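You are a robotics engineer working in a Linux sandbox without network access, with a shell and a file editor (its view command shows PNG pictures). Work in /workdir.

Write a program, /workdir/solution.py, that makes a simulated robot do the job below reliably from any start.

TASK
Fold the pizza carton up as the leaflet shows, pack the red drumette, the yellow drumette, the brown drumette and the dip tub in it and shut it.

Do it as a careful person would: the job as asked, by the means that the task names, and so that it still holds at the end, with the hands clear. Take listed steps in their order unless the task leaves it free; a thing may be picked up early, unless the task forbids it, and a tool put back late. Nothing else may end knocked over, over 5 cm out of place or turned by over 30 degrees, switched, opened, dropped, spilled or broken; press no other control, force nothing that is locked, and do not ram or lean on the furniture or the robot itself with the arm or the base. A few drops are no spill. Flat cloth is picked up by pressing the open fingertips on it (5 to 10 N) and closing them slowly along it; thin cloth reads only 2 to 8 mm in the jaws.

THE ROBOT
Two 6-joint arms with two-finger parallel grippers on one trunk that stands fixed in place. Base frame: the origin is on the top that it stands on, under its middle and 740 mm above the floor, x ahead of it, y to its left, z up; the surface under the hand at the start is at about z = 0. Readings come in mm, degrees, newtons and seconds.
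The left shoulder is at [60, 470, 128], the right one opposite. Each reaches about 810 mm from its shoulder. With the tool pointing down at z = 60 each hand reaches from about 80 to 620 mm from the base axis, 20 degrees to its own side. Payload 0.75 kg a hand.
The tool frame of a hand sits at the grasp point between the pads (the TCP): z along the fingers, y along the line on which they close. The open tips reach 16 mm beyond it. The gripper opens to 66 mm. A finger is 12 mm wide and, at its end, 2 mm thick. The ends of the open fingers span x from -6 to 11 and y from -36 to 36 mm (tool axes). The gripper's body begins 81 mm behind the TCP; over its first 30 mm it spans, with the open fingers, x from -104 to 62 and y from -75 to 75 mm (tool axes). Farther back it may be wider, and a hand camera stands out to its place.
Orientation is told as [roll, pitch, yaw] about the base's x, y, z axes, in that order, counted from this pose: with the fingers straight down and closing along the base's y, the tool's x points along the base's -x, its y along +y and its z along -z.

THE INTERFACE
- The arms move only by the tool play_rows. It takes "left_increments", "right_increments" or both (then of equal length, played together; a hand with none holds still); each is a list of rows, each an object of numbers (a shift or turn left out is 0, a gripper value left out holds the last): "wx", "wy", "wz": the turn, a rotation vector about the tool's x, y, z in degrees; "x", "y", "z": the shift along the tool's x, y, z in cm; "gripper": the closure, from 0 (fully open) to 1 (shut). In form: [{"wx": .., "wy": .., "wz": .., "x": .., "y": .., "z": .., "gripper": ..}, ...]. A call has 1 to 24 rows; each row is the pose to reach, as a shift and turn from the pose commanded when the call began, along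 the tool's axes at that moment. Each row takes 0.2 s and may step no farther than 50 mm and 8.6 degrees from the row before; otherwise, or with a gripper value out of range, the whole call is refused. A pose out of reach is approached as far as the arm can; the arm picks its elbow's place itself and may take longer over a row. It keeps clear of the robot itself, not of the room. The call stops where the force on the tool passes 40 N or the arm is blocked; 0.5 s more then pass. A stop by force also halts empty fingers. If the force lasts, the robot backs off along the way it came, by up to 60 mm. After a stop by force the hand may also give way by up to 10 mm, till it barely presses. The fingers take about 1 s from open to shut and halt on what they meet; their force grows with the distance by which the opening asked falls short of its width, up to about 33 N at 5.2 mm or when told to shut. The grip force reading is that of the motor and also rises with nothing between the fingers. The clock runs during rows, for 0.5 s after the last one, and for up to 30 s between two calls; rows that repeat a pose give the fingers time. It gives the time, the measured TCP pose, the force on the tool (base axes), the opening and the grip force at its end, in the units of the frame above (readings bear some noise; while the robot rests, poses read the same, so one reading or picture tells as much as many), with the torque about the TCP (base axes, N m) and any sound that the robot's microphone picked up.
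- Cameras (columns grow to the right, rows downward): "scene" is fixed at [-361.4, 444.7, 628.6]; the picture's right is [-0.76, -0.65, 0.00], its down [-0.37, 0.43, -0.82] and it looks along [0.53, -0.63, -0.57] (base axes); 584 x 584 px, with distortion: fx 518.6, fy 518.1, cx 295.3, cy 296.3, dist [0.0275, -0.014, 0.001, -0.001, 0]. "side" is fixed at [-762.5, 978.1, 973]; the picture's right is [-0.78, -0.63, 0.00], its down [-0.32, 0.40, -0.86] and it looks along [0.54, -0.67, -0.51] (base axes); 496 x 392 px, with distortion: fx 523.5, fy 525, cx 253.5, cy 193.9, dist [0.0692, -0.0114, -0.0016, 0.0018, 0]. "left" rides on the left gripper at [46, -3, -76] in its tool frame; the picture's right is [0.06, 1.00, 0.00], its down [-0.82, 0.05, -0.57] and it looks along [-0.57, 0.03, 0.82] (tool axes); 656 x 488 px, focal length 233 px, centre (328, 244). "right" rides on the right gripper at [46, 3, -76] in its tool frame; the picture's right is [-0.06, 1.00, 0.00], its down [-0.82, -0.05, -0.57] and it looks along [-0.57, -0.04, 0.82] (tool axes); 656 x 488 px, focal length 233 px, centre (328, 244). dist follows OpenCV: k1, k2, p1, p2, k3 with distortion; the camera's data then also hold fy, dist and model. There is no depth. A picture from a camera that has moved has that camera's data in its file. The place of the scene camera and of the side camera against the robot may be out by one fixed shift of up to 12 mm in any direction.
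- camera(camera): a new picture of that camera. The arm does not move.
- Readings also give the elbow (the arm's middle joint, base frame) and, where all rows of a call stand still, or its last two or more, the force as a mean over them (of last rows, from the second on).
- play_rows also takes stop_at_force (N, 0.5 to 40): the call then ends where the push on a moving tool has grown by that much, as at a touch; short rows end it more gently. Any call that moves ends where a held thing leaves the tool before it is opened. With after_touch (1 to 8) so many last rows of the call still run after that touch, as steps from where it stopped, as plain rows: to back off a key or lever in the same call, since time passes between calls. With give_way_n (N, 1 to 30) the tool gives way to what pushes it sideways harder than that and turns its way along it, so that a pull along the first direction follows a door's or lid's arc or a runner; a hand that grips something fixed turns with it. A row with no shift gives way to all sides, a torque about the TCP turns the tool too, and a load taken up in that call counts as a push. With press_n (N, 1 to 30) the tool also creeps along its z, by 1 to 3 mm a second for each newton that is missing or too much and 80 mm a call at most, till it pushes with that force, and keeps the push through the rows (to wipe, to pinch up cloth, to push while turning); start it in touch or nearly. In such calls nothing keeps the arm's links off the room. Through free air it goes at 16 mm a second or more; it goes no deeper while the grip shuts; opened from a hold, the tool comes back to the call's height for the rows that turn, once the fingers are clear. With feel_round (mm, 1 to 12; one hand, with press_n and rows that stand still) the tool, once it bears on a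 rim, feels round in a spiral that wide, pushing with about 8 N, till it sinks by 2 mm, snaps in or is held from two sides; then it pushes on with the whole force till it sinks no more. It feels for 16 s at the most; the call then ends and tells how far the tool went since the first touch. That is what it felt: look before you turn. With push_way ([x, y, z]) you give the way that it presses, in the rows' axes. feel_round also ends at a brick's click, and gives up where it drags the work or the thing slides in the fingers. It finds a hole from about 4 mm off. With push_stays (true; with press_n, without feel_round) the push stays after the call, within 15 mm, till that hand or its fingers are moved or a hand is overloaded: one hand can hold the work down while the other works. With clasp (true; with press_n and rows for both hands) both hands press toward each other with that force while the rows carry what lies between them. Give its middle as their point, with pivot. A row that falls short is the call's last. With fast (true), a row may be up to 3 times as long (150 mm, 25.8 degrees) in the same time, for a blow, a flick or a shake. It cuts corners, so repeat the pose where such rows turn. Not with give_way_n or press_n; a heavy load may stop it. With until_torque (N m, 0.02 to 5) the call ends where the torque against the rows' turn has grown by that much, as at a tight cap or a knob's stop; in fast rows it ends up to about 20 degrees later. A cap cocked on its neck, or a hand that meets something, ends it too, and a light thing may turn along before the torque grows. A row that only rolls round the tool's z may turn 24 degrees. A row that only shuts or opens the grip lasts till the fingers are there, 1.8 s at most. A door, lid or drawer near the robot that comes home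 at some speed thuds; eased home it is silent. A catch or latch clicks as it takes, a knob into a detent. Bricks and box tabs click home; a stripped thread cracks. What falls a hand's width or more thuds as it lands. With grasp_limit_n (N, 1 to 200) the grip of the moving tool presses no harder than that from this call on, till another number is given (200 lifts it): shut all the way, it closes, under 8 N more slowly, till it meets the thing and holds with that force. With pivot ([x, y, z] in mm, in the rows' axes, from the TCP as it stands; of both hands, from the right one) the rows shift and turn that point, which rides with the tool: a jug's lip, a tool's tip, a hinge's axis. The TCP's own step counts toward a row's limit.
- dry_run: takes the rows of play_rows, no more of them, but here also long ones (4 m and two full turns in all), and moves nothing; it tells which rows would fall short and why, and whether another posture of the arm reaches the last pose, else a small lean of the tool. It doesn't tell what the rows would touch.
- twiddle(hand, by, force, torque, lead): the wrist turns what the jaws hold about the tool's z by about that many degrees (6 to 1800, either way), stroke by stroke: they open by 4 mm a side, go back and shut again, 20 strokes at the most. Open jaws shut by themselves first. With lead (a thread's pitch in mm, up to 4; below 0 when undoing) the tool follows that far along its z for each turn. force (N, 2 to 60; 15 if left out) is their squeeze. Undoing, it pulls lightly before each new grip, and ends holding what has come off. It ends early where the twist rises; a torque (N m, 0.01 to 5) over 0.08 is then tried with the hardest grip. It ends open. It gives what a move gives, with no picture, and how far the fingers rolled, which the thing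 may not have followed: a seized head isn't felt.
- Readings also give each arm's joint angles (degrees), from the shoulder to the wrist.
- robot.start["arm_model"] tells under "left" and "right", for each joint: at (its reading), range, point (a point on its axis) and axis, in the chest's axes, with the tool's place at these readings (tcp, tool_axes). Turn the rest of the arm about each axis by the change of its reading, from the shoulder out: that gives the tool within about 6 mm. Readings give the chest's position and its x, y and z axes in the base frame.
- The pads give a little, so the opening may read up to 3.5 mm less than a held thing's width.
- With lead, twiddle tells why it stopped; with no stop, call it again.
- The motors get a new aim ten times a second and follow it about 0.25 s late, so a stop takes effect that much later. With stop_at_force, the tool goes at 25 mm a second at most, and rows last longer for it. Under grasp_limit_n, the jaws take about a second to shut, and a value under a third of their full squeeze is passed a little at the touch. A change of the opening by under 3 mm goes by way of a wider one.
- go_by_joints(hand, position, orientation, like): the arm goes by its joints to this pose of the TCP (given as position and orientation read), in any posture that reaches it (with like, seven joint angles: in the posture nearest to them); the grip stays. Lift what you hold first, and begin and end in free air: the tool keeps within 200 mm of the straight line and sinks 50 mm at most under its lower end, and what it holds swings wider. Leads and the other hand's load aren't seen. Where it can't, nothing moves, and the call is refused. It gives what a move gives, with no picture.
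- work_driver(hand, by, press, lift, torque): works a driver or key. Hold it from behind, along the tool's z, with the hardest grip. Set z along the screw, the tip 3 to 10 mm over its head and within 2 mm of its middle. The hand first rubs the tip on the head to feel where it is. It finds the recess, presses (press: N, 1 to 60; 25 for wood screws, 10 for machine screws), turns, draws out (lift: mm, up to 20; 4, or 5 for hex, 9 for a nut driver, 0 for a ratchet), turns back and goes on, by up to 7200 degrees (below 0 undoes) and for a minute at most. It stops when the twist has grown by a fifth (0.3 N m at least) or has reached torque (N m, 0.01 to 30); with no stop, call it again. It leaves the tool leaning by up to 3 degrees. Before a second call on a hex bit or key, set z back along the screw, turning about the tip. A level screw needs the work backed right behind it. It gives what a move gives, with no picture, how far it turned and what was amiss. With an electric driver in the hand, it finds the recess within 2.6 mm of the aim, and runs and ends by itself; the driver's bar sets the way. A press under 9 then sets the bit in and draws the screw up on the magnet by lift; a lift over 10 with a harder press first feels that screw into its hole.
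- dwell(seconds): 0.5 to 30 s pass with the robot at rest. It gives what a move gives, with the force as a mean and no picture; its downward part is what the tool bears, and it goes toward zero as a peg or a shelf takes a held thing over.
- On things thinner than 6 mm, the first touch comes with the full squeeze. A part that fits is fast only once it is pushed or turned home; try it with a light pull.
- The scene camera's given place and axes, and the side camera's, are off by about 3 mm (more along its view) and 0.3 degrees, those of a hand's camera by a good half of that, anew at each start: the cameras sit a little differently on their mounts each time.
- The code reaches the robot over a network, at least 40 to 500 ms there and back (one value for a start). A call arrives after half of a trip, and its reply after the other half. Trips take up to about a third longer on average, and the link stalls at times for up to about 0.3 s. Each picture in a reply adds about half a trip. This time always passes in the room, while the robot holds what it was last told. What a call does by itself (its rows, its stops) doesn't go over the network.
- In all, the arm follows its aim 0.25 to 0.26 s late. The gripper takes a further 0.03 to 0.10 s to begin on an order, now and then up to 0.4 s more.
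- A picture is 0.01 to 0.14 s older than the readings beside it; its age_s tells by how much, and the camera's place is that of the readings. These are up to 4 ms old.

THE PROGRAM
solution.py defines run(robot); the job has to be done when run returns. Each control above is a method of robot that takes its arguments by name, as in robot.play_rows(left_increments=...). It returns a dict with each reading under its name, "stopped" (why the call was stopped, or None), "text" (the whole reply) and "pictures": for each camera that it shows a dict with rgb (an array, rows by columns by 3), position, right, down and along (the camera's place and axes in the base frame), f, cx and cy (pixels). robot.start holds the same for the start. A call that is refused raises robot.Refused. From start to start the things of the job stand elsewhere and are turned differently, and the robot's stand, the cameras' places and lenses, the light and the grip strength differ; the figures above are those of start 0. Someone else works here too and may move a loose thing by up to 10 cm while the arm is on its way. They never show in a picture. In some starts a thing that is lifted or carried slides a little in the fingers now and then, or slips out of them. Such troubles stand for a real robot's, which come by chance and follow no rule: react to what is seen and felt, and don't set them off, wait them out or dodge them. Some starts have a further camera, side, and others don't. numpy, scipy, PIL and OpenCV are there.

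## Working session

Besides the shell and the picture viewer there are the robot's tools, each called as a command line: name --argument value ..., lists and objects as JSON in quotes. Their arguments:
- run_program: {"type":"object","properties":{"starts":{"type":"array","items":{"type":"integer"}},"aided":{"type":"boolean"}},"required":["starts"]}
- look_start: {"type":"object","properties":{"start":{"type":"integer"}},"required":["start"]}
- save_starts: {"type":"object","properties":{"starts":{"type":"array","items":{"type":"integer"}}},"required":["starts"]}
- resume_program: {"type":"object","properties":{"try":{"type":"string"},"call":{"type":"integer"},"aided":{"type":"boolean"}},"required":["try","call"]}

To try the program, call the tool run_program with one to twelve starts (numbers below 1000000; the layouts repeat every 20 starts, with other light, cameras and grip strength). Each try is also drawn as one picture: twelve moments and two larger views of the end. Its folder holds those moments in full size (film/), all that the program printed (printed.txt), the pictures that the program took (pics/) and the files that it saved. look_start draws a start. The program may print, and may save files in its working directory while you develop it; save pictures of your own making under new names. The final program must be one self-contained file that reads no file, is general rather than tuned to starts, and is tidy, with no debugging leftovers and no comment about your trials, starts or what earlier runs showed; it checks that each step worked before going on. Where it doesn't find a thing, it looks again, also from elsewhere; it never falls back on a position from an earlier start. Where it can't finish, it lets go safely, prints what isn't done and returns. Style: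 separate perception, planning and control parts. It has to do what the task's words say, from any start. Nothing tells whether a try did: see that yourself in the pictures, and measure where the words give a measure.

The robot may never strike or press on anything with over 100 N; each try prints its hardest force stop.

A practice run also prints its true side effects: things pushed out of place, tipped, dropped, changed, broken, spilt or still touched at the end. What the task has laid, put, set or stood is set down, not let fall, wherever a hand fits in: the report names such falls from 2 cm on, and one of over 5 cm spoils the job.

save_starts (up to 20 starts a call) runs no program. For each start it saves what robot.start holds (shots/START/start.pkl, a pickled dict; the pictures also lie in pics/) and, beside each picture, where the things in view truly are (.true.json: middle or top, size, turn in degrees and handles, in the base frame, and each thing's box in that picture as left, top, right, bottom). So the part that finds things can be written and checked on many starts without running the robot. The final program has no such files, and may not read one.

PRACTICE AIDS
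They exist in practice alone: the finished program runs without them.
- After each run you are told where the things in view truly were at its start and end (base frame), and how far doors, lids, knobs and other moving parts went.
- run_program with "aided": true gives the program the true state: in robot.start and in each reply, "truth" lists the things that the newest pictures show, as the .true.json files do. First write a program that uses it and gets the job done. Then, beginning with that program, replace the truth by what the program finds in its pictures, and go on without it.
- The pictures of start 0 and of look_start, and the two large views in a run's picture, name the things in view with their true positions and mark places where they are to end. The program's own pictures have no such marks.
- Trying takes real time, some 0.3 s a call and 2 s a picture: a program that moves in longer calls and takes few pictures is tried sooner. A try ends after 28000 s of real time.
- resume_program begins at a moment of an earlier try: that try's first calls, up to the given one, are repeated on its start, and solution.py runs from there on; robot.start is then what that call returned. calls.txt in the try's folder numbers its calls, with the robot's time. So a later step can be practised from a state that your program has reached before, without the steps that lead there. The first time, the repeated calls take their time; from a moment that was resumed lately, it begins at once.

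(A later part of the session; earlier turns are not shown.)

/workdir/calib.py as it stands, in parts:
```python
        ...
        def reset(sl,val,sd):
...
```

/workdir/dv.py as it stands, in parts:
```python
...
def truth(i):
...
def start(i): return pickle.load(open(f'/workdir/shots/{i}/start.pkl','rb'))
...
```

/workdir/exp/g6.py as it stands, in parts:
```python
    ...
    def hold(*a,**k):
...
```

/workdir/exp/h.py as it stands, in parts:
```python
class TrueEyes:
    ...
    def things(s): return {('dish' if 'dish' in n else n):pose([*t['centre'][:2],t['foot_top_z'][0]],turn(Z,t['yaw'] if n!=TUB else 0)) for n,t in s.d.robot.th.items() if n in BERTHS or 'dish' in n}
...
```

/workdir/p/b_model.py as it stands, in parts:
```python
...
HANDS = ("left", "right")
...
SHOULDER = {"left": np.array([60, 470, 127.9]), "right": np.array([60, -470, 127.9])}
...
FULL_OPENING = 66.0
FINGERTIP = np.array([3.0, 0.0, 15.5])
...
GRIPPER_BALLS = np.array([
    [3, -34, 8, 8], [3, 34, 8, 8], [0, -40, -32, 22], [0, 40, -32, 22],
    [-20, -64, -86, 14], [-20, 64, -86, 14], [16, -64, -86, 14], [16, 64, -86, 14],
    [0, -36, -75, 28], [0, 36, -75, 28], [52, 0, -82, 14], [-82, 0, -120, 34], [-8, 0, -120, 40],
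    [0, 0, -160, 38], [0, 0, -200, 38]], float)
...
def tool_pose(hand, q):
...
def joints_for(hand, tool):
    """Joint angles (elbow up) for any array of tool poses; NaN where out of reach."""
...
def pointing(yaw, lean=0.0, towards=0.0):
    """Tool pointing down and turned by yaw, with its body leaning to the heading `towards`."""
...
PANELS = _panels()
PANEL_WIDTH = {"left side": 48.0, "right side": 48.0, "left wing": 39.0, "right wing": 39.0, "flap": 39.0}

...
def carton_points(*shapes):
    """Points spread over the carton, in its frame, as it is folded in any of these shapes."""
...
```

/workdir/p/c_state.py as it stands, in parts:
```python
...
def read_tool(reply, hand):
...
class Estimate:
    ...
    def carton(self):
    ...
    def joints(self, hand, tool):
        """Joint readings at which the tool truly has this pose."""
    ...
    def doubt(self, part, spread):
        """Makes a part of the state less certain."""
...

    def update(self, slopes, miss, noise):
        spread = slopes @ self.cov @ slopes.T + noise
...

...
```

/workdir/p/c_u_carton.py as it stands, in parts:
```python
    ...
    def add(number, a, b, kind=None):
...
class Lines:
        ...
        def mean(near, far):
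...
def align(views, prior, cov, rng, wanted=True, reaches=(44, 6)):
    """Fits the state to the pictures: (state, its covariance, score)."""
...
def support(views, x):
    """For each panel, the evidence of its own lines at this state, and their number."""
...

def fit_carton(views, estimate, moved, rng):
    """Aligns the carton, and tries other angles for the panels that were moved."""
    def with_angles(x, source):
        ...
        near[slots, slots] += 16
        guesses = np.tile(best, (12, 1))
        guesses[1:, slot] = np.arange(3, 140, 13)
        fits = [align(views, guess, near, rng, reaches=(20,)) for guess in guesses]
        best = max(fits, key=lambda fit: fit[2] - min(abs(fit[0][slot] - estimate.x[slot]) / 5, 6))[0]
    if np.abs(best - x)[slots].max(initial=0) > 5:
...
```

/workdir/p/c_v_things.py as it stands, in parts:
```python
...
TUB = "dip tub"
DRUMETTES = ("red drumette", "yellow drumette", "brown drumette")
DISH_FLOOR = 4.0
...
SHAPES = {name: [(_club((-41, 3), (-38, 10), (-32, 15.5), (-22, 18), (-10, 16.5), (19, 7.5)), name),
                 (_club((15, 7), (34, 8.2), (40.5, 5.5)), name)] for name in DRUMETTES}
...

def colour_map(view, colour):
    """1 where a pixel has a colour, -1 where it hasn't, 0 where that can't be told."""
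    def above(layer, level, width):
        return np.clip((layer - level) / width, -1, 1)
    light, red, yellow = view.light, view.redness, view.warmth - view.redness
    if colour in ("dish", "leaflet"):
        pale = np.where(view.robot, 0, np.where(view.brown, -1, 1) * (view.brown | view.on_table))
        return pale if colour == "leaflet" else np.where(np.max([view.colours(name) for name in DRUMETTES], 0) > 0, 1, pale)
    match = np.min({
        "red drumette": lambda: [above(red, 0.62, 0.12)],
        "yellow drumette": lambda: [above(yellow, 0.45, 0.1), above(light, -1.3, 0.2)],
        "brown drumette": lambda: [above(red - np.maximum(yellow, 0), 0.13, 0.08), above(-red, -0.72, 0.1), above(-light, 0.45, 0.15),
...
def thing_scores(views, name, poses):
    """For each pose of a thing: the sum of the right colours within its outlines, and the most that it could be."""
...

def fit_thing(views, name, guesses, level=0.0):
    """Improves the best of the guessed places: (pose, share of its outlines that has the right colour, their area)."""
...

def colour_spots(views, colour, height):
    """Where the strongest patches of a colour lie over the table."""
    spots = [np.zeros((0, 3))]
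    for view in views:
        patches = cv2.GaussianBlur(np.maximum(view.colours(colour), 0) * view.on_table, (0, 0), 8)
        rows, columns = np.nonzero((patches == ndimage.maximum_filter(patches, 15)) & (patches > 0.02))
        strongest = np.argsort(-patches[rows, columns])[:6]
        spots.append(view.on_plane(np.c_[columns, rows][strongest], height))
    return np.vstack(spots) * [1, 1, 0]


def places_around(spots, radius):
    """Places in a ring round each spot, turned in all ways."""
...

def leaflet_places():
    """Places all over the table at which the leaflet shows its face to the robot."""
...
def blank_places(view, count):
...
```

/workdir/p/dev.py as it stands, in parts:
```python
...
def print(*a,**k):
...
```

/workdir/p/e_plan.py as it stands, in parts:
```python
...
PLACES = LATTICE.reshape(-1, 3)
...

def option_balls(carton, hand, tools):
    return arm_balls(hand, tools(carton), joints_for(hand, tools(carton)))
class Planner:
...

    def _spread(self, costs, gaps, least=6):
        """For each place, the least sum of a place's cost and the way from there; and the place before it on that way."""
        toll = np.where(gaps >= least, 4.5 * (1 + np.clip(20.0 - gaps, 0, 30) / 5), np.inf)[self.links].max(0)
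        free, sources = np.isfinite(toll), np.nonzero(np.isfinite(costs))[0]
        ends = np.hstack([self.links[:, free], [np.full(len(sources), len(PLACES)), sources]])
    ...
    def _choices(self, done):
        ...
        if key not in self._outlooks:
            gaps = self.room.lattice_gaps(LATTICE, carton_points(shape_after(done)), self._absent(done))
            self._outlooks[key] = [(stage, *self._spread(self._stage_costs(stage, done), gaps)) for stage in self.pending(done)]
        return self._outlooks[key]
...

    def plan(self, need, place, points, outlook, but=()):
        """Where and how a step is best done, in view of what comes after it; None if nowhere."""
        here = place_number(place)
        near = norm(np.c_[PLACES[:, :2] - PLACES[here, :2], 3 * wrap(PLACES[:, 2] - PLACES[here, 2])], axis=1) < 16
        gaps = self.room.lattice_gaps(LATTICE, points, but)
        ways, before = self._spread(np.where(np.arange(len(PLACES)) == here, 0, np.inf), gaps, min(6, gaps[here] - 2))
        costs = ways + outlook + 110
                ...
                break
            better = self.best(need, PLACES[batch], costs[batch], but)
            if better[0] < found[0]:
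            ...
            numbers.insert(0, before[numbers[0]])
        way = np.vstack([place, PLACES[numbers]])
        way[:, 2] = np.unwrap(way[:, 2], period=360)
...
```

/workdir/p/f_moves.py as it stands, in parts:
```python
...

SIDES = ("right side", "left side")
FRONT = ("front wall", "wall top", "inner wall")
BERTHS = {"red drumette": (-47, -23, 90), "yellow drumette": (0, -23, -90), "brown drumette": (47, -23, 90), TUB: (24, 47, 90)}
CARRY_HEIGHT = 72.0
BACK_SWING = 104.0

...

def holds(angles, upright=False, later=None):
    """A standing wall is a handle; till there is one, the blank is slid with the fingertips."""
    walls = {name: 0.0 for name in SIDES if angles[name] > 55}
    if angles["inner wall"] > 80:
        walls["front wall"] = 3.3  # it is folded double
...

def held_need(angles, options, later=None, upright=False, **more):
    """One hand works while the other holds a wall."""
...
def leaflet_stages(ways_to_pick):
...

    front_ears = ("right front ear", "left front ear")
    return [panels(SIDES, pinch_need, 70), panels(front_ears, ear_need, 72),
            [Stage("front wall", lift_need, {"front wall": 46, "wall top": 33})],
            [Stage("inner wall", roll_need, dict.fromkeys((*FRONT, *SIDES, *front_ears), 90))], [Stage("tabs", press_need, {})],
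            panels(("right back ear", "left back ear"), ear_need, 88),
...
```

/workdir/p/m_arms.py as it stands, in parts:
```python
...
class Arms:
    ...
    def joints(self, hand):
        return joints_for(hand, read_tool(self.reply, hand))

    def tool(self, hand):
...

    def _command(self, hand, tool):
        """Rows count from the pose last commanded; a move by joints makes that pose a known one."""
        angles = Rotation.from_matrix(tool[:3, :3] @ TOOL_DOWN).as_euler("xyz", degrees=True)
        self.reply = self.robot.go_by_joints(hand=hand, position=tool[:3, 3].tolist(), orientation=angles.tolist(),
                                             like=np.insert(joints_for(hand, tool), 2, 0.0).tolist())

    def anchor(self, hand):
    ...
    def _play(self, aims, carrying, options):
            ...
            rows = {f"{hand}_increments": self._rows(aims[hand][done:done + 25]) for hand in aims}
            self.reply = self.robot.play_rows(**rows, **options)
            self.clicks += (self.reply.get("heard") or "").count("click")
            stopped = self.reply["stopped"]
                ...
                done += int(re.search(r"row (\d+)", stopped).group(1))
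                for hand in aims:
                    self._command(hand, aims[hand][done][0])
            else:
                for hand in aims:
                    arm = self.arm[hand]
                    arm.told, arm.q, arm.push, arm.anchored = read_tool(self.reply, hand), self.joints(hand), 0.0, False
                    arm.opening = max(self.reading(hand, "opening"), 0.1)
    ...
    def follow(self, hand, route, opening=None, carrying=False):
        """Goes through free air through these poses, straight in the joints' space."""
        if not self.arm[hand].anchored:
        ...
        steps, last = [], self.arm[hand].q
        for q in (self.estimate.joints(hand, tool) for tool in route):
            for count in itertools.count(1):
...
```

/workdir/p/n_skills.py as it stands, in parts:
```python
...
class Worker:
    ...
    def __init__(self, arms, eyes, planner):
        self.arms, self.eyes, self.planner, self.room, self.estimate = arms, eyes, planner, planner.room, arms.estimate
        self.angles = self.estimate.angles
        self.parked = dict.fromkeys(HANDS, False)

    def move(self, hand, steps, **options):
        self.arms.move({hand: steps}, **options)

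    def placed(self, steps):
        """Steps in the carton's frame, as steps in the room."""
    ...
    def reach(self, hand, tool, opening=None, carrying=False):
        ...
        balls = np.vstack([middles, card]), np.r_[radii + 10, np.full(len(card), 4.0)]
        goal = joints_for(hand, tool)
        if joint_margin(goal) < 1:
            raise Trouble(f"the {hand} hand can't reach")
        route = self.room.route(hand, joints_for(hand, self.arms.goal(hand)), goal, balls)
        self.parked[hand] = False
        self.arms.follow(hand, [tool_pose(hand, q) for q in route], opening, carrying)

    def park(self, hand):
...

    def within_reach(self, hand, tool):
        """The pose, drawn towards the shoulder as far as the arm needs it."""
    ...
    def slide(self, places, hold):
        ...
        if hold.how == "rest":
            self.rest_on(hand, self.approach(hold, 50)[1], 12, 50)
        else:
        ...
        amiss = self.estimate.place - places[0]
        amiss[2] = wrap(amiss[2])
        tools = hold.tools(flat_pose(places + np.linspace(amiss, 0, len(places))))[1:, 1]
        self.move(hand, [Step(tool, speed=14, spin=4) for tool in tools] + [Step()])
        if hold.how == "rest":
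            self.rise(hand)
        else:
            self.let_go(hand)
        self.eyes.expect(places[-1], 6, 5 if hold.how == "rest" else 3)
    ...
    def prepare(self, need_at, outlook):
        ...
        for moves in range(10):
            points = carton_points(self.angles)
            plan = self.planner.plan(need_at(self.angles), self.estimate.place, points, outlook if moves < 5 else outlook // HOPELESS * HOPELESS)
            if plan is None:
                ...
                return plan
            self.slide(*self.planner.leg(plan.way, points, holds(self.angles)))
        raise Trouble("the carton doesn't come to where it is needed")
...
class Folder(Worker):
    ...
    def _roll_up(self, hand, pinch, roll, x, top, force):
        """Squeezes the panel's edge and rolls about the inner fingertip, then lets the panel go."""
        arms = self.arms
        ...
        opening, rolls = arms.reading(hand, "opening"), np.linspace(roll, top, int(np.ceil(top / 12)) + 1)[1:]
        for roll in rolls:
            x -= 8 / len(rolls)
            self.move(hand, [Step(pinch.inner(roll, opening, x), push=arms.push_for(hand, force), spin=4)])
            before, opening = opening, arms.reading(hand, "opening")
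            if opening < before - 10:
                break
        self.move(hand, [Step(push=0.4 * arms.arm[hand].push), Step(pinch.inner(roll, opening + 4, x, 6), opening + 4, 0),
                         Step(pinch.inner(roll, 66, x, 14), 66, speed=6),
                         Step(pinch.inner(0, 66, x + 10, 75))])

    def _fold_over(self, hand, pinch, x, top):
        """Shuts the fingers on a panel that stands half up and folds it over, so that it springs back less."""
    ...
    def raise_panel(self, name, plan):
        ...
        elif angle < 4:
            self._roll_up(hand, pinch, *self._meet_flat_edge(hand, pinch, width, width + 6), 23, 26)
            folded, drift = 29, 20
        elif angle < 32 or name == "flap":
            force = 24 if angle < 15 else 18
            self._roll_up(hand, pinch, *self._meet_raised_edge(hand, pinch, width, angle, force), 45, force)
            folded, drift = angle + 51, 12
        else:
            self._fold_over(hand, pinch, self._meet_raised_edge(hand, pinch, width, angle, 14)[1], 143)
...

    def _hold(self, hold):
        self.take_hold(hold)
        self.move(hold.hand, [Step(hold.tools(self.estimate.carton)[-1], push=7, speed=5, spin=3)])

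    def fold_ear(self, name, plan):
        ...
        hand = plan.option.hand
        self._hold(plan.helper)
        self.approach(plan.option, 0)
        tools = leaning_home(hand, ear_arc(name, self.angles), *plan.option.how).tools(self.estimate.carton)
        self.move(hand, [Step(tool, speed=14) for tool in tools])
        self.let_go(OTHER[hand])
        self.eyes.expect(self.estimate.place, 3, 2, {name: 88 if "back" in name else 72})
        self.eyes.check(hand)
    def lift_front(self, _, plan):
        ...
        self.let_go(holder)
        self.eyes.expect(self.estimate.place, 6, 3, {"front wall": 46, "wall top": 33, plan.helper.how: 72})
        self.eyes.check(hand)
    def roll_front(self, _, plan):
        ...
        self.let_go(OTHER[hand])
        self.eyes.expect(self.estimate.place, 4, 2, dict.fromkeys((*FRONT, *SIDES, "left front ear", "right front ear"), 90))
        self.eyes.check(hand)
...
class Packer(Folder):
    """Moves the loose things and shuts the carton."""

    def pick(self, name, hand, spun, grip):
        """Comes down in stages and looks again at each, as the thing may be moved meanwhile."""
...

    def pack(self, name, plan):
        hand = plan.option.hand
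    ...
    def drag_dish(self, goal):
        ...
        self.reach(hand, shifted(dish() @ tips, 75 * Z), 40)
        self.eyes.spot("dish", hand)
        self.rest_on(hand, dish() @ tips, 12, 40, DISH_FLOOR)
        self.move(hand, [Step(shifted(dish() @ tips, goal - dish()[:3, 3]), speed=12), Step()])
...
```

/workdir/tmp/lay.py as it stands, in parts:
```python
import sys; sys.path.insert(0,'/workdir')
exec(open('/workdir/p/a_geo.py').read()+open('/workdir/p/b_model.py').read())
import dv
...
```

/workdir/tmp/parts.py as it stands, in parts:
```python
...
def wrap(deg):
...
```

View /workdir/tmp/m.png

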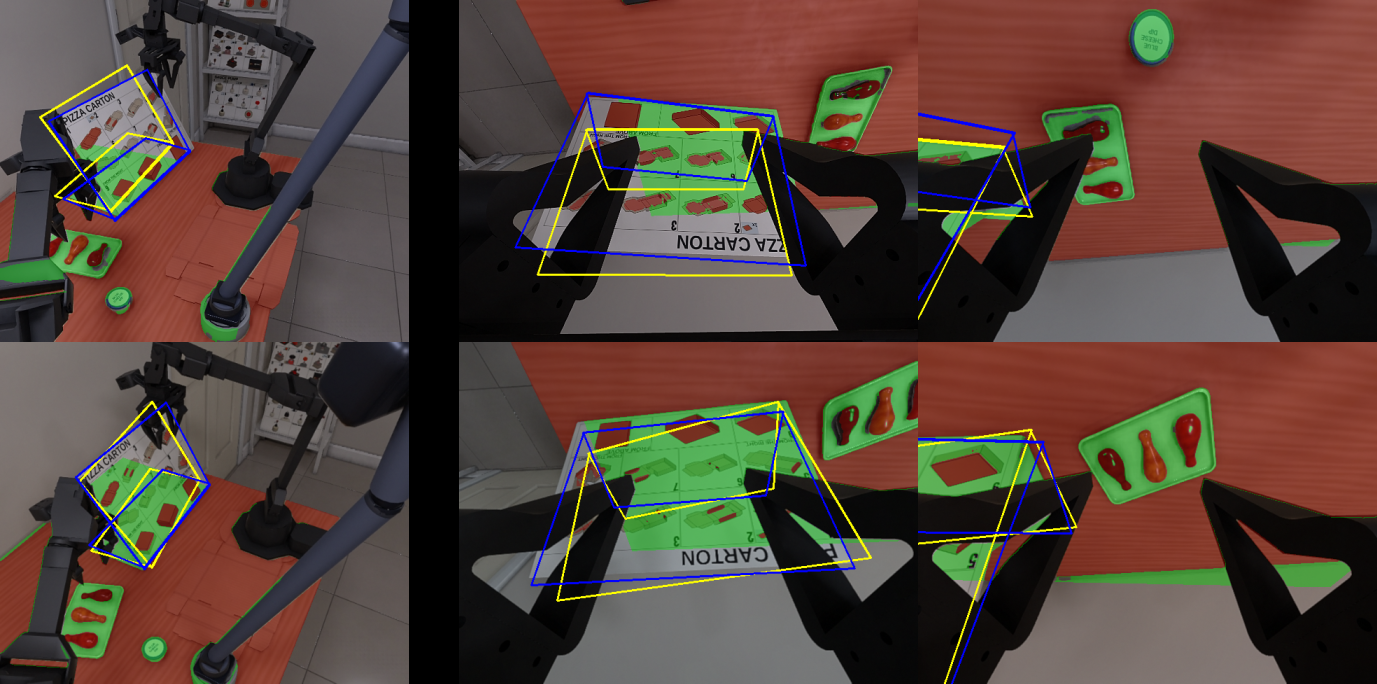

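```bash
cd /workdir; python3 - <<'E'
f='p/c_v_things.py'; s=open(f).read()
a=s.index('    if colour in ("dish", "leaflet"):'); b=s.index('    match = np.min({')
s=s[:a]+'''    if colour in ("dish", "leaflet"):
        pale = ndimage.binary_fill_holes(~view.brown & ~view.robot)
        for name in DRUMETTES if colour == "dish" else ():
            pale |= view.colours(name) > 0
        return np.where(pale, view.on_table, -1.0 * view.brown)
'''+s[b:]
a=s.index('def fit_thing'); b=s.index('def colour_spots')
s=s[:a]+'''def fit_thing(views, name, guesses):
    """Improves the best of the guessed places: (pose, share of its outlines that has the right colour, their area)."""
    def poses(places):
        return shifted(flat_pose(places), DISH_FLOOR * (name in DRUMETTES) * Z)

    def scores(places):
        return thing_scores(views, name, poses(places))

    ways = np.vstack([np.zeros(3), np.eye(3), -np.eye(3)]) * [1, 1, {TUB: 0, "leaflet": 0.4, "dish": 0.7}.get(name, 2)]
    fits = []
    for place in guesses[np.argsort(-scores(guesses)[0])[:4]] * [1, 1, name != TUB]:
        step = 16.0 if name in ("leaflet", "dish") else 6.0
        while step > 0.5:
            best = scores(place + step * ways)[0].argmax()
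            place, step = place + step * ways[best], step if best else step / 2
        fits.append(place)
    sums = scores(np.array(fits))
    best = sums[0].argmax()
    return poses(fits[best]), 0.5 + 0.5 * sums[0, best] / max(sums[1, best], 1), sums[1, best]


'''+s[b:]
s=s.replace('''def colour_spots(views, colour, height):
    """Where the strongest patches of a colour lie over the table."""
    spots = [np.zeros((0, 3))]
    for view in views:
        patches = cv2.GaussianBlur(np.maximum(view.colours(colour), 0) * view.on_table, (0, 0), 8)
        rows, columns = np.nonzero((patches == ndimage.maximum_filter(patches, 15)) & (patches > 0.02))
        strongest = np.argsort(-patches[rows, columns])[:6]
        spots.append(view.on_plane(np.c_[columns, rows][strongest], height))
    return np.vstack(spots) * [1, 1, 0]
''','''def colour_spots(view, colour, height):
    """Where the strongest patches of a colour lie over the table."""
    patches = cv2.GaussianBlur(np.maximum(view.colours(colour), 0) * view.on_table, (0, 0), 8)
    rows, columns = np.nonzero((patches == ndimage.maximum_filter(patches, 15)) & (patches > 0.02))
    return view.on_plane(np.c_[columns, rows][np.argsort(-patches[rows, columns])[:6]], height)
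''')
s=s.replace('''def leaflet_places():''','''def sight_thing(views, name, spots):
    """The best sighting of a small thing or of the dish, near these spots or wherever its colour shows; or None."""
    sightings = []
    for view in views:
        guesses = [*spots] if name == "dish" else [*spots, *colour_spots(view, SHAPES[name][0][1], 33 if name == TUB else 18)]
        if guesses:
            found, share, area = fit_thing([view], name, places_around(np.array(guesses), 14))
            full = FACE_AREA[name] * (view.picture["f"] / norm(view.camera()[:3, 3] - found[:3, 3])) ** 2
            if share > (0.8 if name in (TUB, "dish") else 0.6) and area > max(0.25 * full, 60):
                sightings.append(((share - 0.5) * area, found))
    return max(sightings, key=lambda sighting: sighting[0])[1] if sightings else None


def leaflet_places():''')
s=s.replace('''

def colour_map''','''FACE_AREA = {**dict.fromkeys(DRUMETTES, 2000), TUB: 2100, "dish": 25000}


def colour_map''')
open(f,'w').write(s)
E
cat > t7.py <<'E'
from rec import *; from off import *
import dv,time,sys
from multiprocessing import Pool
def one(i):
    s=dv.start(i); th=dv.truth(i); e=Estimate(s); vs={c:View(c,p,e) for c,p in s['pictures'].items()}; o=f'{i:2}'; t0=time.time()
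    V=[v for c,v in vs.items() if c in sys.argv[1].split(',')]; got={}
    for n in ('leaflet',TUB,*DRUMETTES,'dish'):
        t=th.get('oblong dish' if n=='dish' else n)
        if n=='leaflet': F,sh,ar=fit_thing(V,n,leaflet_places()); o+=f' {sh:.2f}/{ar/100:.0f}'
        else: F=sight_thing(V,n,[got[k][:3,3] for k in DRUMETTES if k in got and n=='dish'])
        if F is None: o+=f' {n[:3]} NONE'; continue
        got[n]=F
        if not t: o+=f' {n[:3]} at{f0(place_of(F))}'; continue
        d=place_of(F)-[*t['centre'][:2],t['yaw']]; d[2]=wrap(2*d[2])/2 if n=='dish' else 0 if n==TUB else wrap(d[2]); o+=f" {n[:3]}{f0(d)}"
    return o+f' {time.time()-t0:.0f}s'
if __name__=='__main__':
    with Pool(2) as p: print('\n'.join(p.map(one,range(20),1)))
E
OMP_NUM_THREADS=1 python3 t7.py scene,left,right;  OMP_NUM_THREADS=1 python3 t7.py scene
```

```text
 0 0.87/81 lea[4 2 -0] dip[5 6 0] red[1 14 -4] yel[6 17 1] bro[6 15 1] dis[5 18 -1] 3s
 1 0.85/79 lea[1 0 -1] dip[0 -12 0] red[-16 -0 2] yel[8 -11 10] bro[8 -10 -5] dis[-17 1 2] 3s
 2 0.87/79 lea[-6 -1 -1] dip[-6 4 0] red[-13 7 -0] yel[13 -4 0] bro[-14 8 3] dis[-12 9 2] 3s
 3 0.87/53 lea[-12 -11 -4] dip[-14 -3 0] red[3 9 -0] yel[6 4 -7] bro[7 -5 -4] dis[5 4 -5] 4s
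 4 0.83/106 lea[5 -2 -1] dip[-4 13 0] red[7 1 -0] yel[9 -0 -0] bro[8 1 1] dis[8 0 0] 2s
 5 0.92/60 lea[-2 6 2] dip[-8 15 0] red[-4 13 2] yel[-4 13 -2] bro[-1 10 -0] dis[-2 13 0] 3s
 6 0.89/76 lea[13 9 3] dip[1 8 0] red[-4 5 7] yel[-6 4 -4] bro[7 11 -2] dis[-3 -0 2] 2s
 7 0.88/64 lea[1 3 -0] dip[-8 10 0] red NONE yel NONE bro[-1 5 1] dis[3 10 -4] 2s
 8 0.93/57 lea[-2 14 1] dip[-13 17 0] red[5 -9 2] yel[6 -9 -4] bro[7 -10 6] dis[5 -8 0] 2s
 9 0.86/43 lea[18 -17 -7] dip[0 -28 0] red[11 -10 3] yel[-9 -14 6] bro[8 -21 6] dis[6 -15 4] 2s
10 0.84/48 lea[13 1 1] dip[-1 -13 0] red[-14 -12 -4] yel[-11 -9 3] bro[-10 -9 3] dis[-12 -10 3] 4s
11 0.92/60 lea[6 -11 2] dip[-8 -9 0] red[-2 -9 -4] yel[-2 -10 -3] bro[0 -15 0] dis[-1 -11 -3] 3s
12 0.92/51 lea[3 -1 -1] dip[22 -18 0] red[1 -24 0] yel[-3 -0 1] bro[8 -19 4] dis[5 -19 3] 3s
13 0.94/92 lea[-15 -2 -1] dip[-1 7 0] red[-16 -17 0] yel[-15 -3 6] bro[-13 -15 4] dis[-14 -17 2] 3s
14 0.94/21 lea[2 7 0] dip[-3 1 0] red[14 -17 2] yel NONE bro[-9 -2 -15] dis at[292 18 -177] 2s
15 0.88/97 lea[2 2 0] dip[10 -16 0] red[7 -12 1] yel[4 -17 -2] bro[-3 10 -7] dis[6 -14 2] 3s
16 0.80/83 lea[6 5 0] dip[-8 11 0] red[-1 9 2] yel[-2 8 -1] bro[-2 9 0] dis[-2 9 0] 3s
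17 0.78/77 lea[-5 2 -1] dip[-7 14 0] red[8 5 -5] yel[1 -2 0] bro[4 5 -2] dis[6 7 -1] 3s
18 0.89/143 lea[-4 9 -5] dip[-3 -5 0] red[5 -6 -2] yel[7 -5 -4] bro[9 -5 -2] dis[6 -6 -2] 3s
19 0.85/90 lea[5 2 3] dip[-16 -1 0] red[-12 0 6] yel[-11 3 -9] bro[-11 -1 6] dis[-11 1 -0] 2s
 0 0.94/12 lea[11 -18 0] dip NONE red[1 -6 4] yel NONE bro[-1 -9 7] dis[-3 -5 -1] 1s
 1 0.98/11 lea[7 -15 -1] dip[0 -12 0] red[1 -9 3] yel[6 -9 -11] bro[0 -12 1] dis[-0 -7 -1] 1s
 2 0.93/13 lea[21 -12 1] dip NONE red[14 -4 -2] yel[13 -4 0] bro[16 -6 -1] dis[12 -4 0] 1s
 3 0.98/15 lea[-9 -2 0] dip NONE red[-17 -5 4] yel[-18 -4 -2] bro[-16 -6 4] dis[-17 -5 0] 1s
 4 0.92/24 lea[13 -7 0] dip[8 -1 0] red[7 1 -0] yel[9 -0 -0] bro[8 1 1] dis[8 0 0] 1s
 5 0.98/16 lea[4 0 1] dip NONE red[-3 1 4] yel[-5 3 -4] bro[-4 4 1] dis[-6 4 0] 1s
 6 0.97/13 lea[-4 5 0] dip NONE red[-4 5 7] yel[-6 4 -4] bro[-8 5 5] dis[-4 4 -0] 1s
 7 0.96/12 lea[0 1 -0] dip NONE red NONE yel NONE bro NONE dis NONE 1s
 8 0.98/17 lea[17 -13 0] dip[10 -12 0] red[5 -9 2] yel[6 -9 -4] bro[7 -10 6] dis[5 -8 0] 1s
 9 0.98/9 lea[-2 -19 1] dip[-7 -14 0] red[-8 -13 -3] yel[-9 -14 6] bro[-12 -14 -2] dis[-5 11 21] 1s
10 0.91/15 lea[15 4 0] dip[7 5 0] red[1 10 4] yel[4 10 0] bro[2 9 2] dis[3 8 1] 1s
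11 0.96/19 lea[6 2 1] dip NONE red[-1 2 4] yel[-2 3 -2] bro[-2 4 3] dis[-2 4 0] 1s
12 0.94/21 lea[1 -1 0] dip[-3 -0 0] red[-3 -1 -4] yel[-3 -0 1] bro[-4 -2 -4] dis[-2 -1 -0] 1s
13 0.99/16 lea[4 7 0] dip[-1 7 0] red[1 11 6] yel[-1 10 -4] bro[-1 9 7] dis[-1 9 0] 1s
14 0.98/6 lea[27 -20 -1] dip NONE red[14 -17 2] yel NONE bro[16 -16 -2] dis at[313 1 2] 1s
15 0.97/22 lea[4 3 0] dip[1 7 0] red[-3 10 -6] yel[-5 6 8] bro[-3 10 -7] dis[-3 10 0] 1s
16 0.97/20 lea[3 11 1] dip[1 9 0] red[-1 9 2] yel[-2 8 -1] bro[-2 9 0] dis[-2 9 0] 1s
17 0.88/27 lea[3 -9 0] dip[-1 -4 0] red[-2 -2 2] yel[1 -2 0] bro[-1 -3 2] dis[-1 -2 1] 1s
18 0.99/25 lea[13 8 -1] dip NONE red NONE yel NONE bro NONE dis NONE 1s
19 0.98/21 lea[-10 0 1] dip NONE red[-12 0 6] yel[-11 3 -9] bro[-11 -1 6] dis[-11 1 -0] 1s
```

```bash
cd /workdir; cp -r p p_old2; cat > p/l_eyes.py <<'E'


# ======================================================================================
# Perception: keeping track of everything
# ======================================================================================

FAIR_MATCH, POOR_MATCH = 1.15, 0.8  # mean evidence of the carton's lines


def match_quality(views, x):
    evidence, count = support(views, x).sum(1)
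    return evidence / (count + 8)


class Eyes:
    """Takes the pictures, and keeps the estimate, the things' poses and the room up to date."""

    def __init__(self, robot, estimate, room):
        self.robot, self.estimate, self.room = robot, estimate, room
        self.rng = np.random.default_rng(0)
        self.views = [View(name, picture, estimate) for name, picture in robot.start["pictures"].items()]
        self.things = {}
        self.before = None  # the state at the last look, once the carton was handled
        self.unsure = set()  # panels that were moved and haven't been seen well since

    def look(self, *cameras):
        self.views = [View(name, self.robot.camera(camera=name)["pictures"][name], self.estimate) for name in cameras]
        return self.views

    def _note(self, name, found):
        self.things[name] = found
        if name in SOLIDS:
            self.room.set(name, SOLIDS[name](found))

    def find(self, name, views):
        """Tells if a thing is found in these pictures."""
        if name == "leaflet":
            found, share, area = fit_thing(views, name, leaflet_places())
            found = found if share > 0.7 and area > 300 else None
        else:
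            near = [name, *DRUMETTES] if name == "dish" else [name]
            found = sight_thing(views, name, [self.things[other][:3, 3] for other in near if other in self.things])
        if found is not None:
            self._note(name, found)
        return found is not None

    def spot(self, hand, name, *others):
        """Has a close look at a thing, and at others that may be near it."""
        views = self.look(hand)
        for other in others:
            self.find(other, views)
        if not self.find(name, views):
            raise Trouble(f"the {name} isn't where it was")

    def find_blank(self, views):
        """Tells if the flat blank is found in these pictures."""
        estimate, fits = self.estimate, []
        for view in views:
            for place in blank_places(view, 8 if view.name == "scene" else 3):
                x, cov = estimate.x.copy(), estimate.cov.copy()
                x[estimate.PLACE] = place
                cov[estimate.PLACE, estimate.PLACE] += np.diag([18, 18, 3]) ** 2
                fits.append(align([view], x, cov, self.rng) + (view,))
        x, cov, _, view = max(fits, key=lambda fit: fit[2])
        found = match_quality([view], x) > POOR_MATCH
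        if found:
            estimate.x, estimate.cov = x, cov
        return found

    def expect(self, place, mm, degrees, angles=None):
        """Takes in what a move should have done to the carton, and how far that may be out."""
        estimate = self.estimate
        if self.before is None:
            self.before = estimate.x.copy()
        estimate.x[estimate.PLACE] += np.r_[place[:2] - estimate.place[:2], wrap(place[2] - estimate.place[2])]
        estimate.doubt(estimate.PLACE, [mm, mm, degrees])
        for panel, angle in (angles or {}).items():
            estimate.reset(panel, angle, 8)
            self.unsure.add(panel)

    def _allow_for_creep(self, hands):
        """The arms' errors change with their posture, and folded card creeps, unless the front locks it."""
        estimate, angles = self.estimate, self.estimate.angles()
        locked = LOCKED if angles["wall top"] + angles["inner wall"] > 165 and not self.unsure & set(FRONT) else ()
        estimate.doubt(estimate.PLACE, [1.5, 1.5, 0.5])
        estimate.doubt(estimate.ANGLES, [0.3 if angle < 4 else 1.0 if panel in FRONT[1:] else 2.5 for panel, angle in angles.items()])
        for panel in locked:
            estimate.reset(panel, 90, 1.5)
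        for first in (12 * HANDS.index(hand) for hand in hands):
            estimate.doubt(slice(first, first + 12), [0.06] * 6 + [0] * 3 + [0.2] * 3)

    def _seek_carton(self, views):
        """Looks for the carton between where it was and where it should be, and all around."""
        estimate = self.estimate
        before = estimate.x if self.before is None else self.before
        guesses = list(np.linspace(before, estimate.x, 5))
        for shift in itertools.product((-100, -50, 0, 50, 100), (-100, -50, 0, 50, 100), (-28, -14, 0, 14, 28)):
            guesses.append(estimate.x.copy())
            guesses[-1][estimate.PLACE] += shift
        estimate.doubt(estimate.PLACE, [22, 22, 6])
        fits = [align(views, guess, estimate.cov, self.rng, reaches=(30,)) for guess in guesses]
        estimate.x[estimate.PLACE] = max(fits, key=lambda fit: fit[2])[0][estimate.PLACE]

    def _fit(self, views):
        """Fits the carton; panels whose lines aren't where they should be are searched for as well."""
        estimate = self.estimate
        x, cov, _ = fit_carton(views, estimate, self.unsure, self.before, self.rng)
        amiss = {panel for panel, (evidence, count) in zip(estimate.CREASES, support(views, x).T[1:])
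                 if count > 3 and evidence < 0.2 * count} - self.unsure
        if amiss and match_quality(views, x) > 0.3:
            for panel in amiss:
                estimate.doubt(estimate.slot(panel), 8)
            self.unsure |= amiss
            x, cov, _ = fit_carton(views, estimate, self.unsure, self.before, self.rng)
        return match_quality(views, x), x, cov

    def check(self, *hands):
        """Has a look at the carton with these hands' cameras, and from afar if it was handled."""
        estimate = self.estimate
        views = self.look(*hands, *["scene"] * (self.before is not None or not hands))
        self._allow_for_creep(hands)
        best = self._fit(views)
        if best[0] < FAIR_MATCH and views[-1].name != "scene":
            self.views = views = views + self.look("scene")
            best = self._fit(views)
        if best[0] < FAIR_MATCH:
            expected = estimate.x.copy(), estimate.cov.copy()
            self._seek_carton(views)
            best = max(best, self._fit(views), key=lambda fit: fit[0])
            estimate.x, estimate.cov = expected
        if best[0] < POOR_MATCH:
            raise Trouble("the carton isn't seen")
        _, estimate.x, estimate.cov = best
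        self.before, self.unsure = None, {panel for panel in self.unsure if estimate.spread(panel) > 4}
E
python3 - <<'E'
def sub(f,*pairs):
    s=open(f).read()
    for a,b in pairs:
        assert s.count(a)==1,(f,a,s.count(a)); s=s.replace(a,b)
    open(f,'w').write(s)
sub('p/c_state.py',('''    def update(self''','''    def reset(self, panel, angle, spread):
        slot = self.slot(panel)
        self.cov[slot] = self.cov[:, slot] = 0
        self.x[slot], self.cov[slot, slot] = angle, spread ** 2

    def spread(self, panel):
        return math.sqrt(max(self.cov[self.slot(panel), self.slot(panel)], 0))

    def update(self'''))
sub('p/b_model.py',('''PANEL_WIDTH = {''','''SIDES = ("right side", "left side")
FRONT = ("front wall", "wall top", "inner wall")
FRONT_EARS = ("right front ear", "left front ear")
LOCKED = (*SIDES, *FRONT, *FRONT_EARS)  # once the inner wall is rolled over
PANEL_WIDTH = {'''))
sub('p/c_u_carton.py',('def fit_carton(views, estimate, moved, rng):','def fit_carton(views, estimate, moved, before, rng):'),
('''    """Aligns the carton, and tries other angles for the panels that were moved."""''','''    """Aligns the carton, and tries other angles for the panels that were moved, also those that they had before."""'''),
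('''        guesses = np.tile(best, (12, 1))
        guesses[1:, slot] = np.arange(3, 140, 13)
''','''        bases = [best] + [with_angles(best, before)] * (before is not None and np.abs(before - best)[slots].sum() > abs(before - best)[slot] + 15)
        guesses = np.repeat(bases, 12, 0)
        guesses[:, slot] = np.tile([best[slot], *range(3, 140, 13)], len(bases))
'''),
('''        best = max(fits, key=lambda fit: fit[2] - min(abs(fit[0][slot] - estimate.x[slot]) / 5, 6))[0]''','''        best = max(fits, key=lambda fit: fit[2] - np.minimum(np.abs(fit[0] - estimate.x)[slots] / 5, 6).sum())[0]'''))
sub('p/c_v_things.py',('if share > (0.8 if name in (TUB, "dish") else 0.6) and','if share > {"dish": 0.8, TUB: 0.7}.get(name, 0.6) and'))
sub('p/f_moves.py',('''SIDES = ("right side", "left side")
FRONT = ("front wall", "wall top", "inner wall")
''',''),
('''    front_ears = ("right front ear", "left front ear")
''',''),('panels(front_ears, ear_need, 72)','panels(FRONT_EARS, ear_need, 72)'),('dict.fromkeys((*FRONT, *SIDES, *front_ears), 90)','dict.fromkeys(LOCKED, 90)'),
('''def holds(angles, upright=False, later=None):
    """A standing wall is a handle; till there is one, the blank is slid with the fingertips."""
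    walls = {name: 0.0 for name in SIDES if angles[name] > 55}
''','''def holds(angles, upright=False, later=None):
    """A standing wall is a handle; till there is one, the blank is slid with the fingertips."""
    walls = dict.fromkeys(handles(angles), 0.0)
'''),
('''def held_need(''','''def viewpoint(room, hand, mount, points, card, yaws):
    """The tool pose from which a hand's camera has the best view of these points; None if it has none."""
    middle = points.mean(0) * [1, 1, 0]
    heading = atan2(*(SHOULDER[hand] - middle)[1::-1])
    back, aside, height, yaw, lean = np.array(list(itertools.product(range(-60, 361, 60), (-70, 0, 70), (110, 170, 230), yaws, (0, 20, 35)))).T
    rot = pointing(heading + 180 + yaw, lean, heading)
    tools = pose(middle + np.c_[back, aside, height] @ turn(Z, heading).T - rot @ FINGERTIP, rot)
    gaps = (cKDTree(card).query(apply(tools, GRIPPER_BALLS[:, :3]))[0] - GRIPPER_BALLS[:, 3]).min(1)
    seen = apply(inv(tools @ mount), points)
    x, y, z = np.moveaxis(seen, -1, 0)
    in_view = (np.abs(x) < 1.3 * z) & (-z < y) & (y < 0.1 * z)
    worth = (in_view * (200 / np.maximum(norm(seen, axis=-1), 200)) ** 2).mean(1) * (1 - np.abs(yaw - np.mean(yaws)) / 500)
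    worth *= (room.ease(hand, tools[:, None]) > 0.7) & (gaps > 30)
    return tools[worth.argmax()] if worth.max() > 0.02 else None


def held_need('''))
sub('p/e_plan.py',
('''def option_balls(''','''def handles(angles):
    """The walls by which the carton can be gripped. Without one it can be slid, but not turned."""
    return [name for name in SIDES if angles[name] > 55]


def option_balls('''),
('''    def _spread(self, costs, gaps, least=6):''','''    def _spread(self, costs, gaps, turning, least=6):'''),
('''        free, sources = np.isfinite(toll), np''','''        toll[-len(PLACES):] += 0 if turning else np.inf
        free, sources = np.isfinite(toll), np'''),
('''            gaps = self.room.lattice_gaps(LATTICE, carton_points(shape_after(done)), self._absent(done))
            self._outlooks[key] = [(stage, *self._spread(self._stage_costs(stage, done), gaps)) for stage in self.pending(done)]''',
'''            shape = shape_after(done)
            gaps = self.room.lattice_gaps(LATTICE, carton_points(shape), self._absent(done))
            self._outlooks[key] = [(stage, *self._spread(self._stage_costs(stage, done), gaps, handles(shape))) for stage in self.pending(done)]'''),
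('''    def plan(self, need, place, points, outlook, but=()):''','''    def plan(self, need, place, angles, outlook, but=()):'''),
('''        here = place_number(place)
''','''        here, turning = place_number(place), handles(angles)
        places = PLACES if turning else PLACES * [1, 1, 0] + place * Z
'''),
('''        gaps = self.room.lattice_gaps(LATTICE, points, but)
        ways, before = self._spread(np.where(np.arange(len(PLACES)) == here, 0, np.inf), gaps, min(6, gaps[here] - 2))''',
'''        gaps = self.room.lattice_gaps(LATTICE, carton_points(angles), but)
        ways, before = self._spread(np.where(np.arange(len(PLACES)) == here, 0, np.inf), gaps, turning, min(6, gaps[here] - 2))'''),
('self.best(need, PLACES[batch], costs[batch], but)','self.best(need, places[batch], costs[batch], but)'),
('np.vstack([place, PLACES[numbers]])','np.vstack([place, places[numbers]])'))
sub('p/m_arms.py',
('''        self.reply = self.robot.go_by_joints(hand=hand, position=tool[:3, 3].tolist(), orientation=angles.tolist(),
                                             like=np.insert(joints_for(hand, tool), 2, 0.0).tolist())
''','''        self._call("go_by_joints", [hand], hand=hand, position=tool[:3, 3].tolist(), orientation=angles.tolist(),
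                   like=np.insert(self.arm[hand].q, 2, 0.0).tolist())
'''),
('''    def _command(self, hand, tool):''','''    def _halt(self, hands, why):
        """A move has ended early: from now on the arms count from where they are."""
        for hand in hands:
            arm = self.arm[hand]
            arm.told, arm.q, arm.push, arm.anchored = read_tool(self.reply, hand), self.joints(hand), 0.0, False
            arm.opening = max(self.reading(hand, "opening"), 0.1)
        raise Trouble(why)

    def _call(self, control, hands, **arguments):
        try:
            self.reply = getattr(self.robot, control)(**arguments)
        except self.robot.Refused as refusal:
            self._halt(hands, str(refusal))

    def _command(self, hand, tool):'''),
('''            self.reply = self.robot.play_rows(**rows, **options)
''','''            self._call("play_rows", aims, **rows, **options)
'''),
('''                for hand in aims:
                    arm = self.arm[hand]
                    arm.told, arm.q, arm.push, arm.anchored = read_tool(self.reply, hand), self.joints(hand), 0.0, False
                    arm.opening = max(self.reading(hand, "opening"), 0.1)
                raise Trouble(stopped)
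''','''                self._halt(aims, stopped)
'''),
('''        return joints_for(hand, read_tool(self.reply, hand))
''','''        q = joints_for(hand, read_tool(self.reply, hand))
        return q if np.isfinite(q).all() else np.delete(self.reading(hand, "joint angles"), 2)
'''),
('''        """Goes through free air through these poses, straight in the joints' space."""''','''        """Goes through free air through these joint angles."""'''),
('''        for q in (self.estimate.joints(hand, tool) for tool in route):''','''        for q in route:'''))
sub('p/n_skills.py',
('''        self.angles = self.estimate.angles
        self.parked = dict.fromkeys(HANDS, False)
''','''        self.parked = dict.fromkeys(HANDS, False)

    @property
    def angles(self):
        return self.estimate.angles()
'''),
('''        goal = joints_for(hand, tool)
''','''        goal = self.estimate.joints(hand, tool)
'''),
('''        route = self.room.route(hand, joints_for(hand, self.arms.goal(hand)), goal, balls)
        self.parked[hand] = False
        self.arms.follow(hand, [tool_pose(hand, q) for q in route], opening, carrying)
''','''        route = self.room.route(hand, self.arms.arm[hand].q, goal, balls)
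        self.parked[hand] = False
        self.arms.follow(hand, route, opening, carrying)
'''),
('''    def within_reach(''','''    def go_to_see(self, hand, points, yaws=range(-90, 91, 30)):
        """Brings a hand's camera to where it sees these points. Tells if there is such a place."""
        tool = viewpoint(self.room, hand, self.estimate.mount[hand], points, self.card(), yaws)
        if tool is not None:
            self.reach(hand, tool, FULL_OPENING)
        return tool is not None

    def within_reach('''),
('''            self.rest_on(hand, self.approach(hold, 50)[1], 12, 50)''','''            self.rest_on(hand, self.approach(hold, 12)[1], 12)'''),
('''        amiss[2] = wrap(amiss[2])
''','''        amiss[2] = wrap(amiss[2])
        places = places + amiss * Z * (hold.how == "rest")
        amiss[2] *= hold.how != "rest"
'''),
('''            points = carton_points(self.angles)
            plan = self.planner.plan(need_at(self.angles), self.estimate.place, points, outlook if moves < 5 else outlook // HOPELESS * HOPELESS)''',
'''            ahead = outlook if moves < 5 else outlook // HOPELESS * HOPELESS
            plan = self.planner.plan(need_at(self.angles), self.estimate.place, self.angles, ahead)'''),
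('self.planner.leg(plan.way, points, holds(self.angles))','self.planner.leg(plan.way, carton_points(self.angles), holds(self.angles))'),
('''        """Squeezes the panel's edge and rolls about the inner fingertip, then lets the panel go."""''',
'''        """Squeezes the panel's edge and rolls about the inner fingertip, then lets the panel go. Tells for what share
        of the roll the edge stayed on the finger."""'''),
('''        for roll in rolls:
            x -= 8 / len(rolls)
''','''        share = 0.0
        for roll in rolls if opening > 12 else []:
            x -= 8 / len(rolls)
'''),
('''            if opening < before - 10:
                break
''','''            if opening < before - 10:
                break
            share = roll / top
'''),
('''                         Step(pinch.inner(0, 66, x + 10, 75))])
''','''                         Step(pinch.inner(0, 66, x + 10, 75))])
        return share
'''),
('''            self._roll_up(hand, pinch, *self._meet_flat_edge(hand, pinch, width, width + 6), 23, 26)
            folded, drift = 29, 20
''','''            share = self._roll_up(hand, pinch, *self._meet_flat_edge(hand, pinch, width, width + 6), 23, 26)
            folded, drift = 29 * share, 20 * share
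'''),
('''            self._roll_up(hand, pinch, *self._meet_raised_edge(hand, pinch, width, angle, force), 45, force)
            folded, drift = angle + 51, 12
''','''            share = self._roll_up(hand, pinch, *self._meet_raised_edge(hand, pinch, width, angle, force), 45, force)
            folded, drift = max((angle + 51) * share, (angle / 0.62 + 12) * (share > 0 or angle > 15)), 12 * share
'''),
('''    def _hold(self, hold):
        self.take_hold(hold)
        self.move(hold.hand, [Step(hold.tools(self.estimate.carton)[-1], push=7, speed=5, spin=3)])
''','''    def _hold(self, hold, upright=False):
        """Grips a wall and holds it down. Tells what angle the wall will go back to."""
        self.take_hold(hold)
        rest = self.angles[hold.how]
        self.move(hold.hand, [Step(hold.tools(self.estimate.carton)[-1], push=7, speed=5, spin=3)])
        self.eyes.expect(self.estimate.place, 2, 1, {hold.how: 88 if upright else min(rest + 8, 90)} if rest < 84 else {})
        return {hold.how: rest} if rest < 84 else {}
'''),
('''        self._hold(plan.helper)
        self.approach(plan.option, 0)''','''        let_go = self._hold(plan.helper)
        self.approach(plan.option, 0)'''),
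('{name: 88 if "back" in name else 72}','{name: 88 if "back" in name else 72, **let_go}'),
('''        self._hold(plan.helper)
        self.eyes.expect(self.estimate.place, 2, 1, {plan.helper.how: 88})
        self.approach(plan.option, 60)''','''        let_go = self._hold(plan.helper, upright=True)
        self.approach(plan.option, 60)'''),
('{"front wall": 46, "wall top": 33, plan.helper.how: 72}','{"front wall": 46, "wall top": 30, **let_go}'),
('''        self._hold(plan.helper)
        self.eyes.expect(self.estimate.place, 2, 1, {plan.helper.how: 88})
        self.approach(plan.option, 63)''','''        self._hold(plan.helper, upright=True)
        self.approach(plan.option, 63)'''),
('dict.fromkeys((*FRONT, *SIDES, "left front ear", "right front ear"), 90)','{**dict.fromkeys(LOCKED, 90), "wall top": 80, "inner wall": 99}'))
s=open('p/n_skills.py').read()
a=s.index('    def pick(self'); b=s.index('    def pack(self')
s=s[:a]+'''    held = None  # (name, hand, the tool's pose where it was picked up)

    def pick(self, name, hand, spun, grip):
        """Comes down in stages and looks again at each, as the thing may be moved meanwhile."""
        def tool(height=0.0):
            return shifted(self.eyes.things[name] @ pose(rot=turn(Z, spun)) @ grip, height * Z)

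        def is_steady():
            before = tool()
            self.eyes.spot(hand, name)
            if self.room.ease(hand, np.array([[tool(CARRY_HEIGHT), tool()]]), (name, "dish"))[0] < 0.1:
                raise Trouble(f"the {name} needs another grip")
            return norm((tool() - before)[:3, 3]) < 14 and norm(rotvec(before[:3, :3].T @ tool()[:3, :3])) < 20

        for _ in range(3):
            self.reach(hand, tool(CARRY_HEIGHT), 66 if name == TUB else 54)
            if is_steady():
                self.move(hand, [Step(tool(38), speed=12), Step()])
                if is_steady():
                    break
                self.rise(hand, 35)
        else:
            raise Trouble(f"the {name} doesn't stay put")
        self.move(hand, [Step(tool(30), speed=9), Step(tool(), speed=9)], stop_at_force=20)
        self.move(hand, [Step(opening=0), Step(), Step()], grasp_limit_n=24)
        if self.arms.reading(hand, "opening") < 20:
            raise Trouble(f"the {name} isn't in the fingers")
        self.held = name, hand, tool()
        self.room.set(name)
        self.move(hand, [Step(tool(CARRY_HEIGHT), speed=14)], carrying=True)

    def put(self, name, hand, tool):
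        wider = min(FULL_OPENING, self.arms.reading(hand, "opening") + 8)
        self.move(hand, [Step(shifted(tool, CARRY_HEIGHT * Z), speed=12), Step(shifted(tool, 10 * Z), speed=12),
                         Step(shifted(tool, -Z), speed=4), Step()], carrying=True)
        self.eyes.things[name], self.held = tool @ inv(self.held[2]) @ self.eyes.things[name], None
        self.move(hand, [Step(opening=wider), Step(), Step(shifted(tool, CARRY_HEIGHT * Z), speed=12)])
        self.eyes.spot(hand, name)

    def put_back(self):
        """What a hand still holds goes back to where it came from."""
        if self.held and self.arms.reading(self.held[1], "opening") > 20:
            name, hand, tool = self.held
            self.reach(hand, shifted(tool, CARRY_HEIGHT * Z), carrying=True)
            self.put(name, hand, tool)
        self.held = None

'''+s[b:]
s=s.replace('''        self.eyes.spot("dish", hand)
        self.rest_on''','''        self.eyes.spot(hand, "dish")
        self.rest_on''').replace('''        self.rise(hand)
        self.eyes.spot("dish", hand)''','''        self.rise(hand)
        self.eyes.things["dish"] = pose(goal, dish()[:3, :3])
        self.eyes.spot(hand, "dish", *DRUMETTES)''')
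s=s.replace("    def pack(self","    def pack(self").replace('''    """Moves the loose things and shuts the carton."""

    held''','''    """Moves the loose things and shuts the carton."""

    held''')
open('p/n_skills.py','w').write(s)
E
grep -n "but" p/n_skills.py p/o_job.py | head; cat sim.py
```

```text
# offline walk through the whole job with ideal outcomes
import sys,time,dv
from off import *
def layout(i):
    th=dv.truth(i)
    if i==14:
        th['oblong dish']=dict(centre=[318,0,6],yaw=0)
        for n,y,a in(('red',62,0),('yellow',0,180),('brown',-61,0)): th[n+' drumette']=dict(centre=[318,y,18],yaw=a,foot_top_z=[4,32])
    return th
def make(i):
    th=layout(i); pl=lambda t:[*t['centre'][:2],t['yaw']]
    things={n:pose([*t['centre'][:2],t['foot_top_z'][0]],turn(Z,t['yaw'] if n!=TUB else 0)) for n,t in th.items() if n in BERTHS}
    D=flat_pose(pl(th['oblong dish']))
    for n,y,a in(('red',62,0),('yellow',0,180),('brown',-61,0)): things.setdefault(n+' drumette',D@pose((0,y,4),turn(Z,a)))
    room=Room(); room.set('leaflet',easel(pl(th['leaflet']),th['leaflet']['size'])); room.set('dish',block(pl(th['oblong dish']),(125,200,34)))
    P=Planner(room,leaflet_stages(lambda n:picks(room,n,things[n]))); P.th=th; P.things=things
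    return P,np.array(pl(th['pizza carton']))
def short(n): return ''.join(x[0] for x in n.split()).upper() if ' ' in n else n
STROKES={'side':((10,20),(35,12),(70,3)),'wing':((8,20),(27,12),(40,12),(70,3),(96,2)),'flap':((8,20),(27,12),(45,12))}
def walk(i,draw=None):
    P,place=make(i); out=[]; t0=time.time(); legs=0; done=[]; angles=shape_after([])
    total=P.outlook([])[place_number(place)]; t1=time.time()
    while P.pending(done):
        st,_=P.next_stage(done,place); n=st.name; nxt=P.outlook([*done,st])
        for a,drift in STROKES.get(n.split()[-1],[(None,0)]):
            need=st.need(angles)
            for k in range(9):
                pts=carton_points(angles); p=P.plan(need,place,pts,nxt)
                if p is None: out.append(f'**{short(n)} NONE'); break
                if len(p.way)==1:
                    if p.ease<.55: out.append(f'({short(n)} {p.ease:.2f})')
                    break
                try: pl,h=P.leg(p.way,pts,holds(angles))
                except Trouble: out.append(f'**NOLEG'); pl=p.way
                place=pl[-1].copy(); legs+=1; out.append(short(n)+f0(pl[-1]) if np.allclose(pl[-1],p.way[-1]) else '.')
            if draw: draw(P,place,angles,n,p)
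            if drift: place-=drift*(flat_pose(place)@crease_frame(n,angles))[:3,0]; angles[n]=a
        angles.update(st.leaves); done.append(st)
    print(i,f'{t1-t0:.0f}+{time.time()-t1:.0f}s cost {total:.0f} legs {legs}',' '.join(out),flush=True)
if __name__=='__main__':
    for i in sys.argv[1:]: walk(int(i))
```

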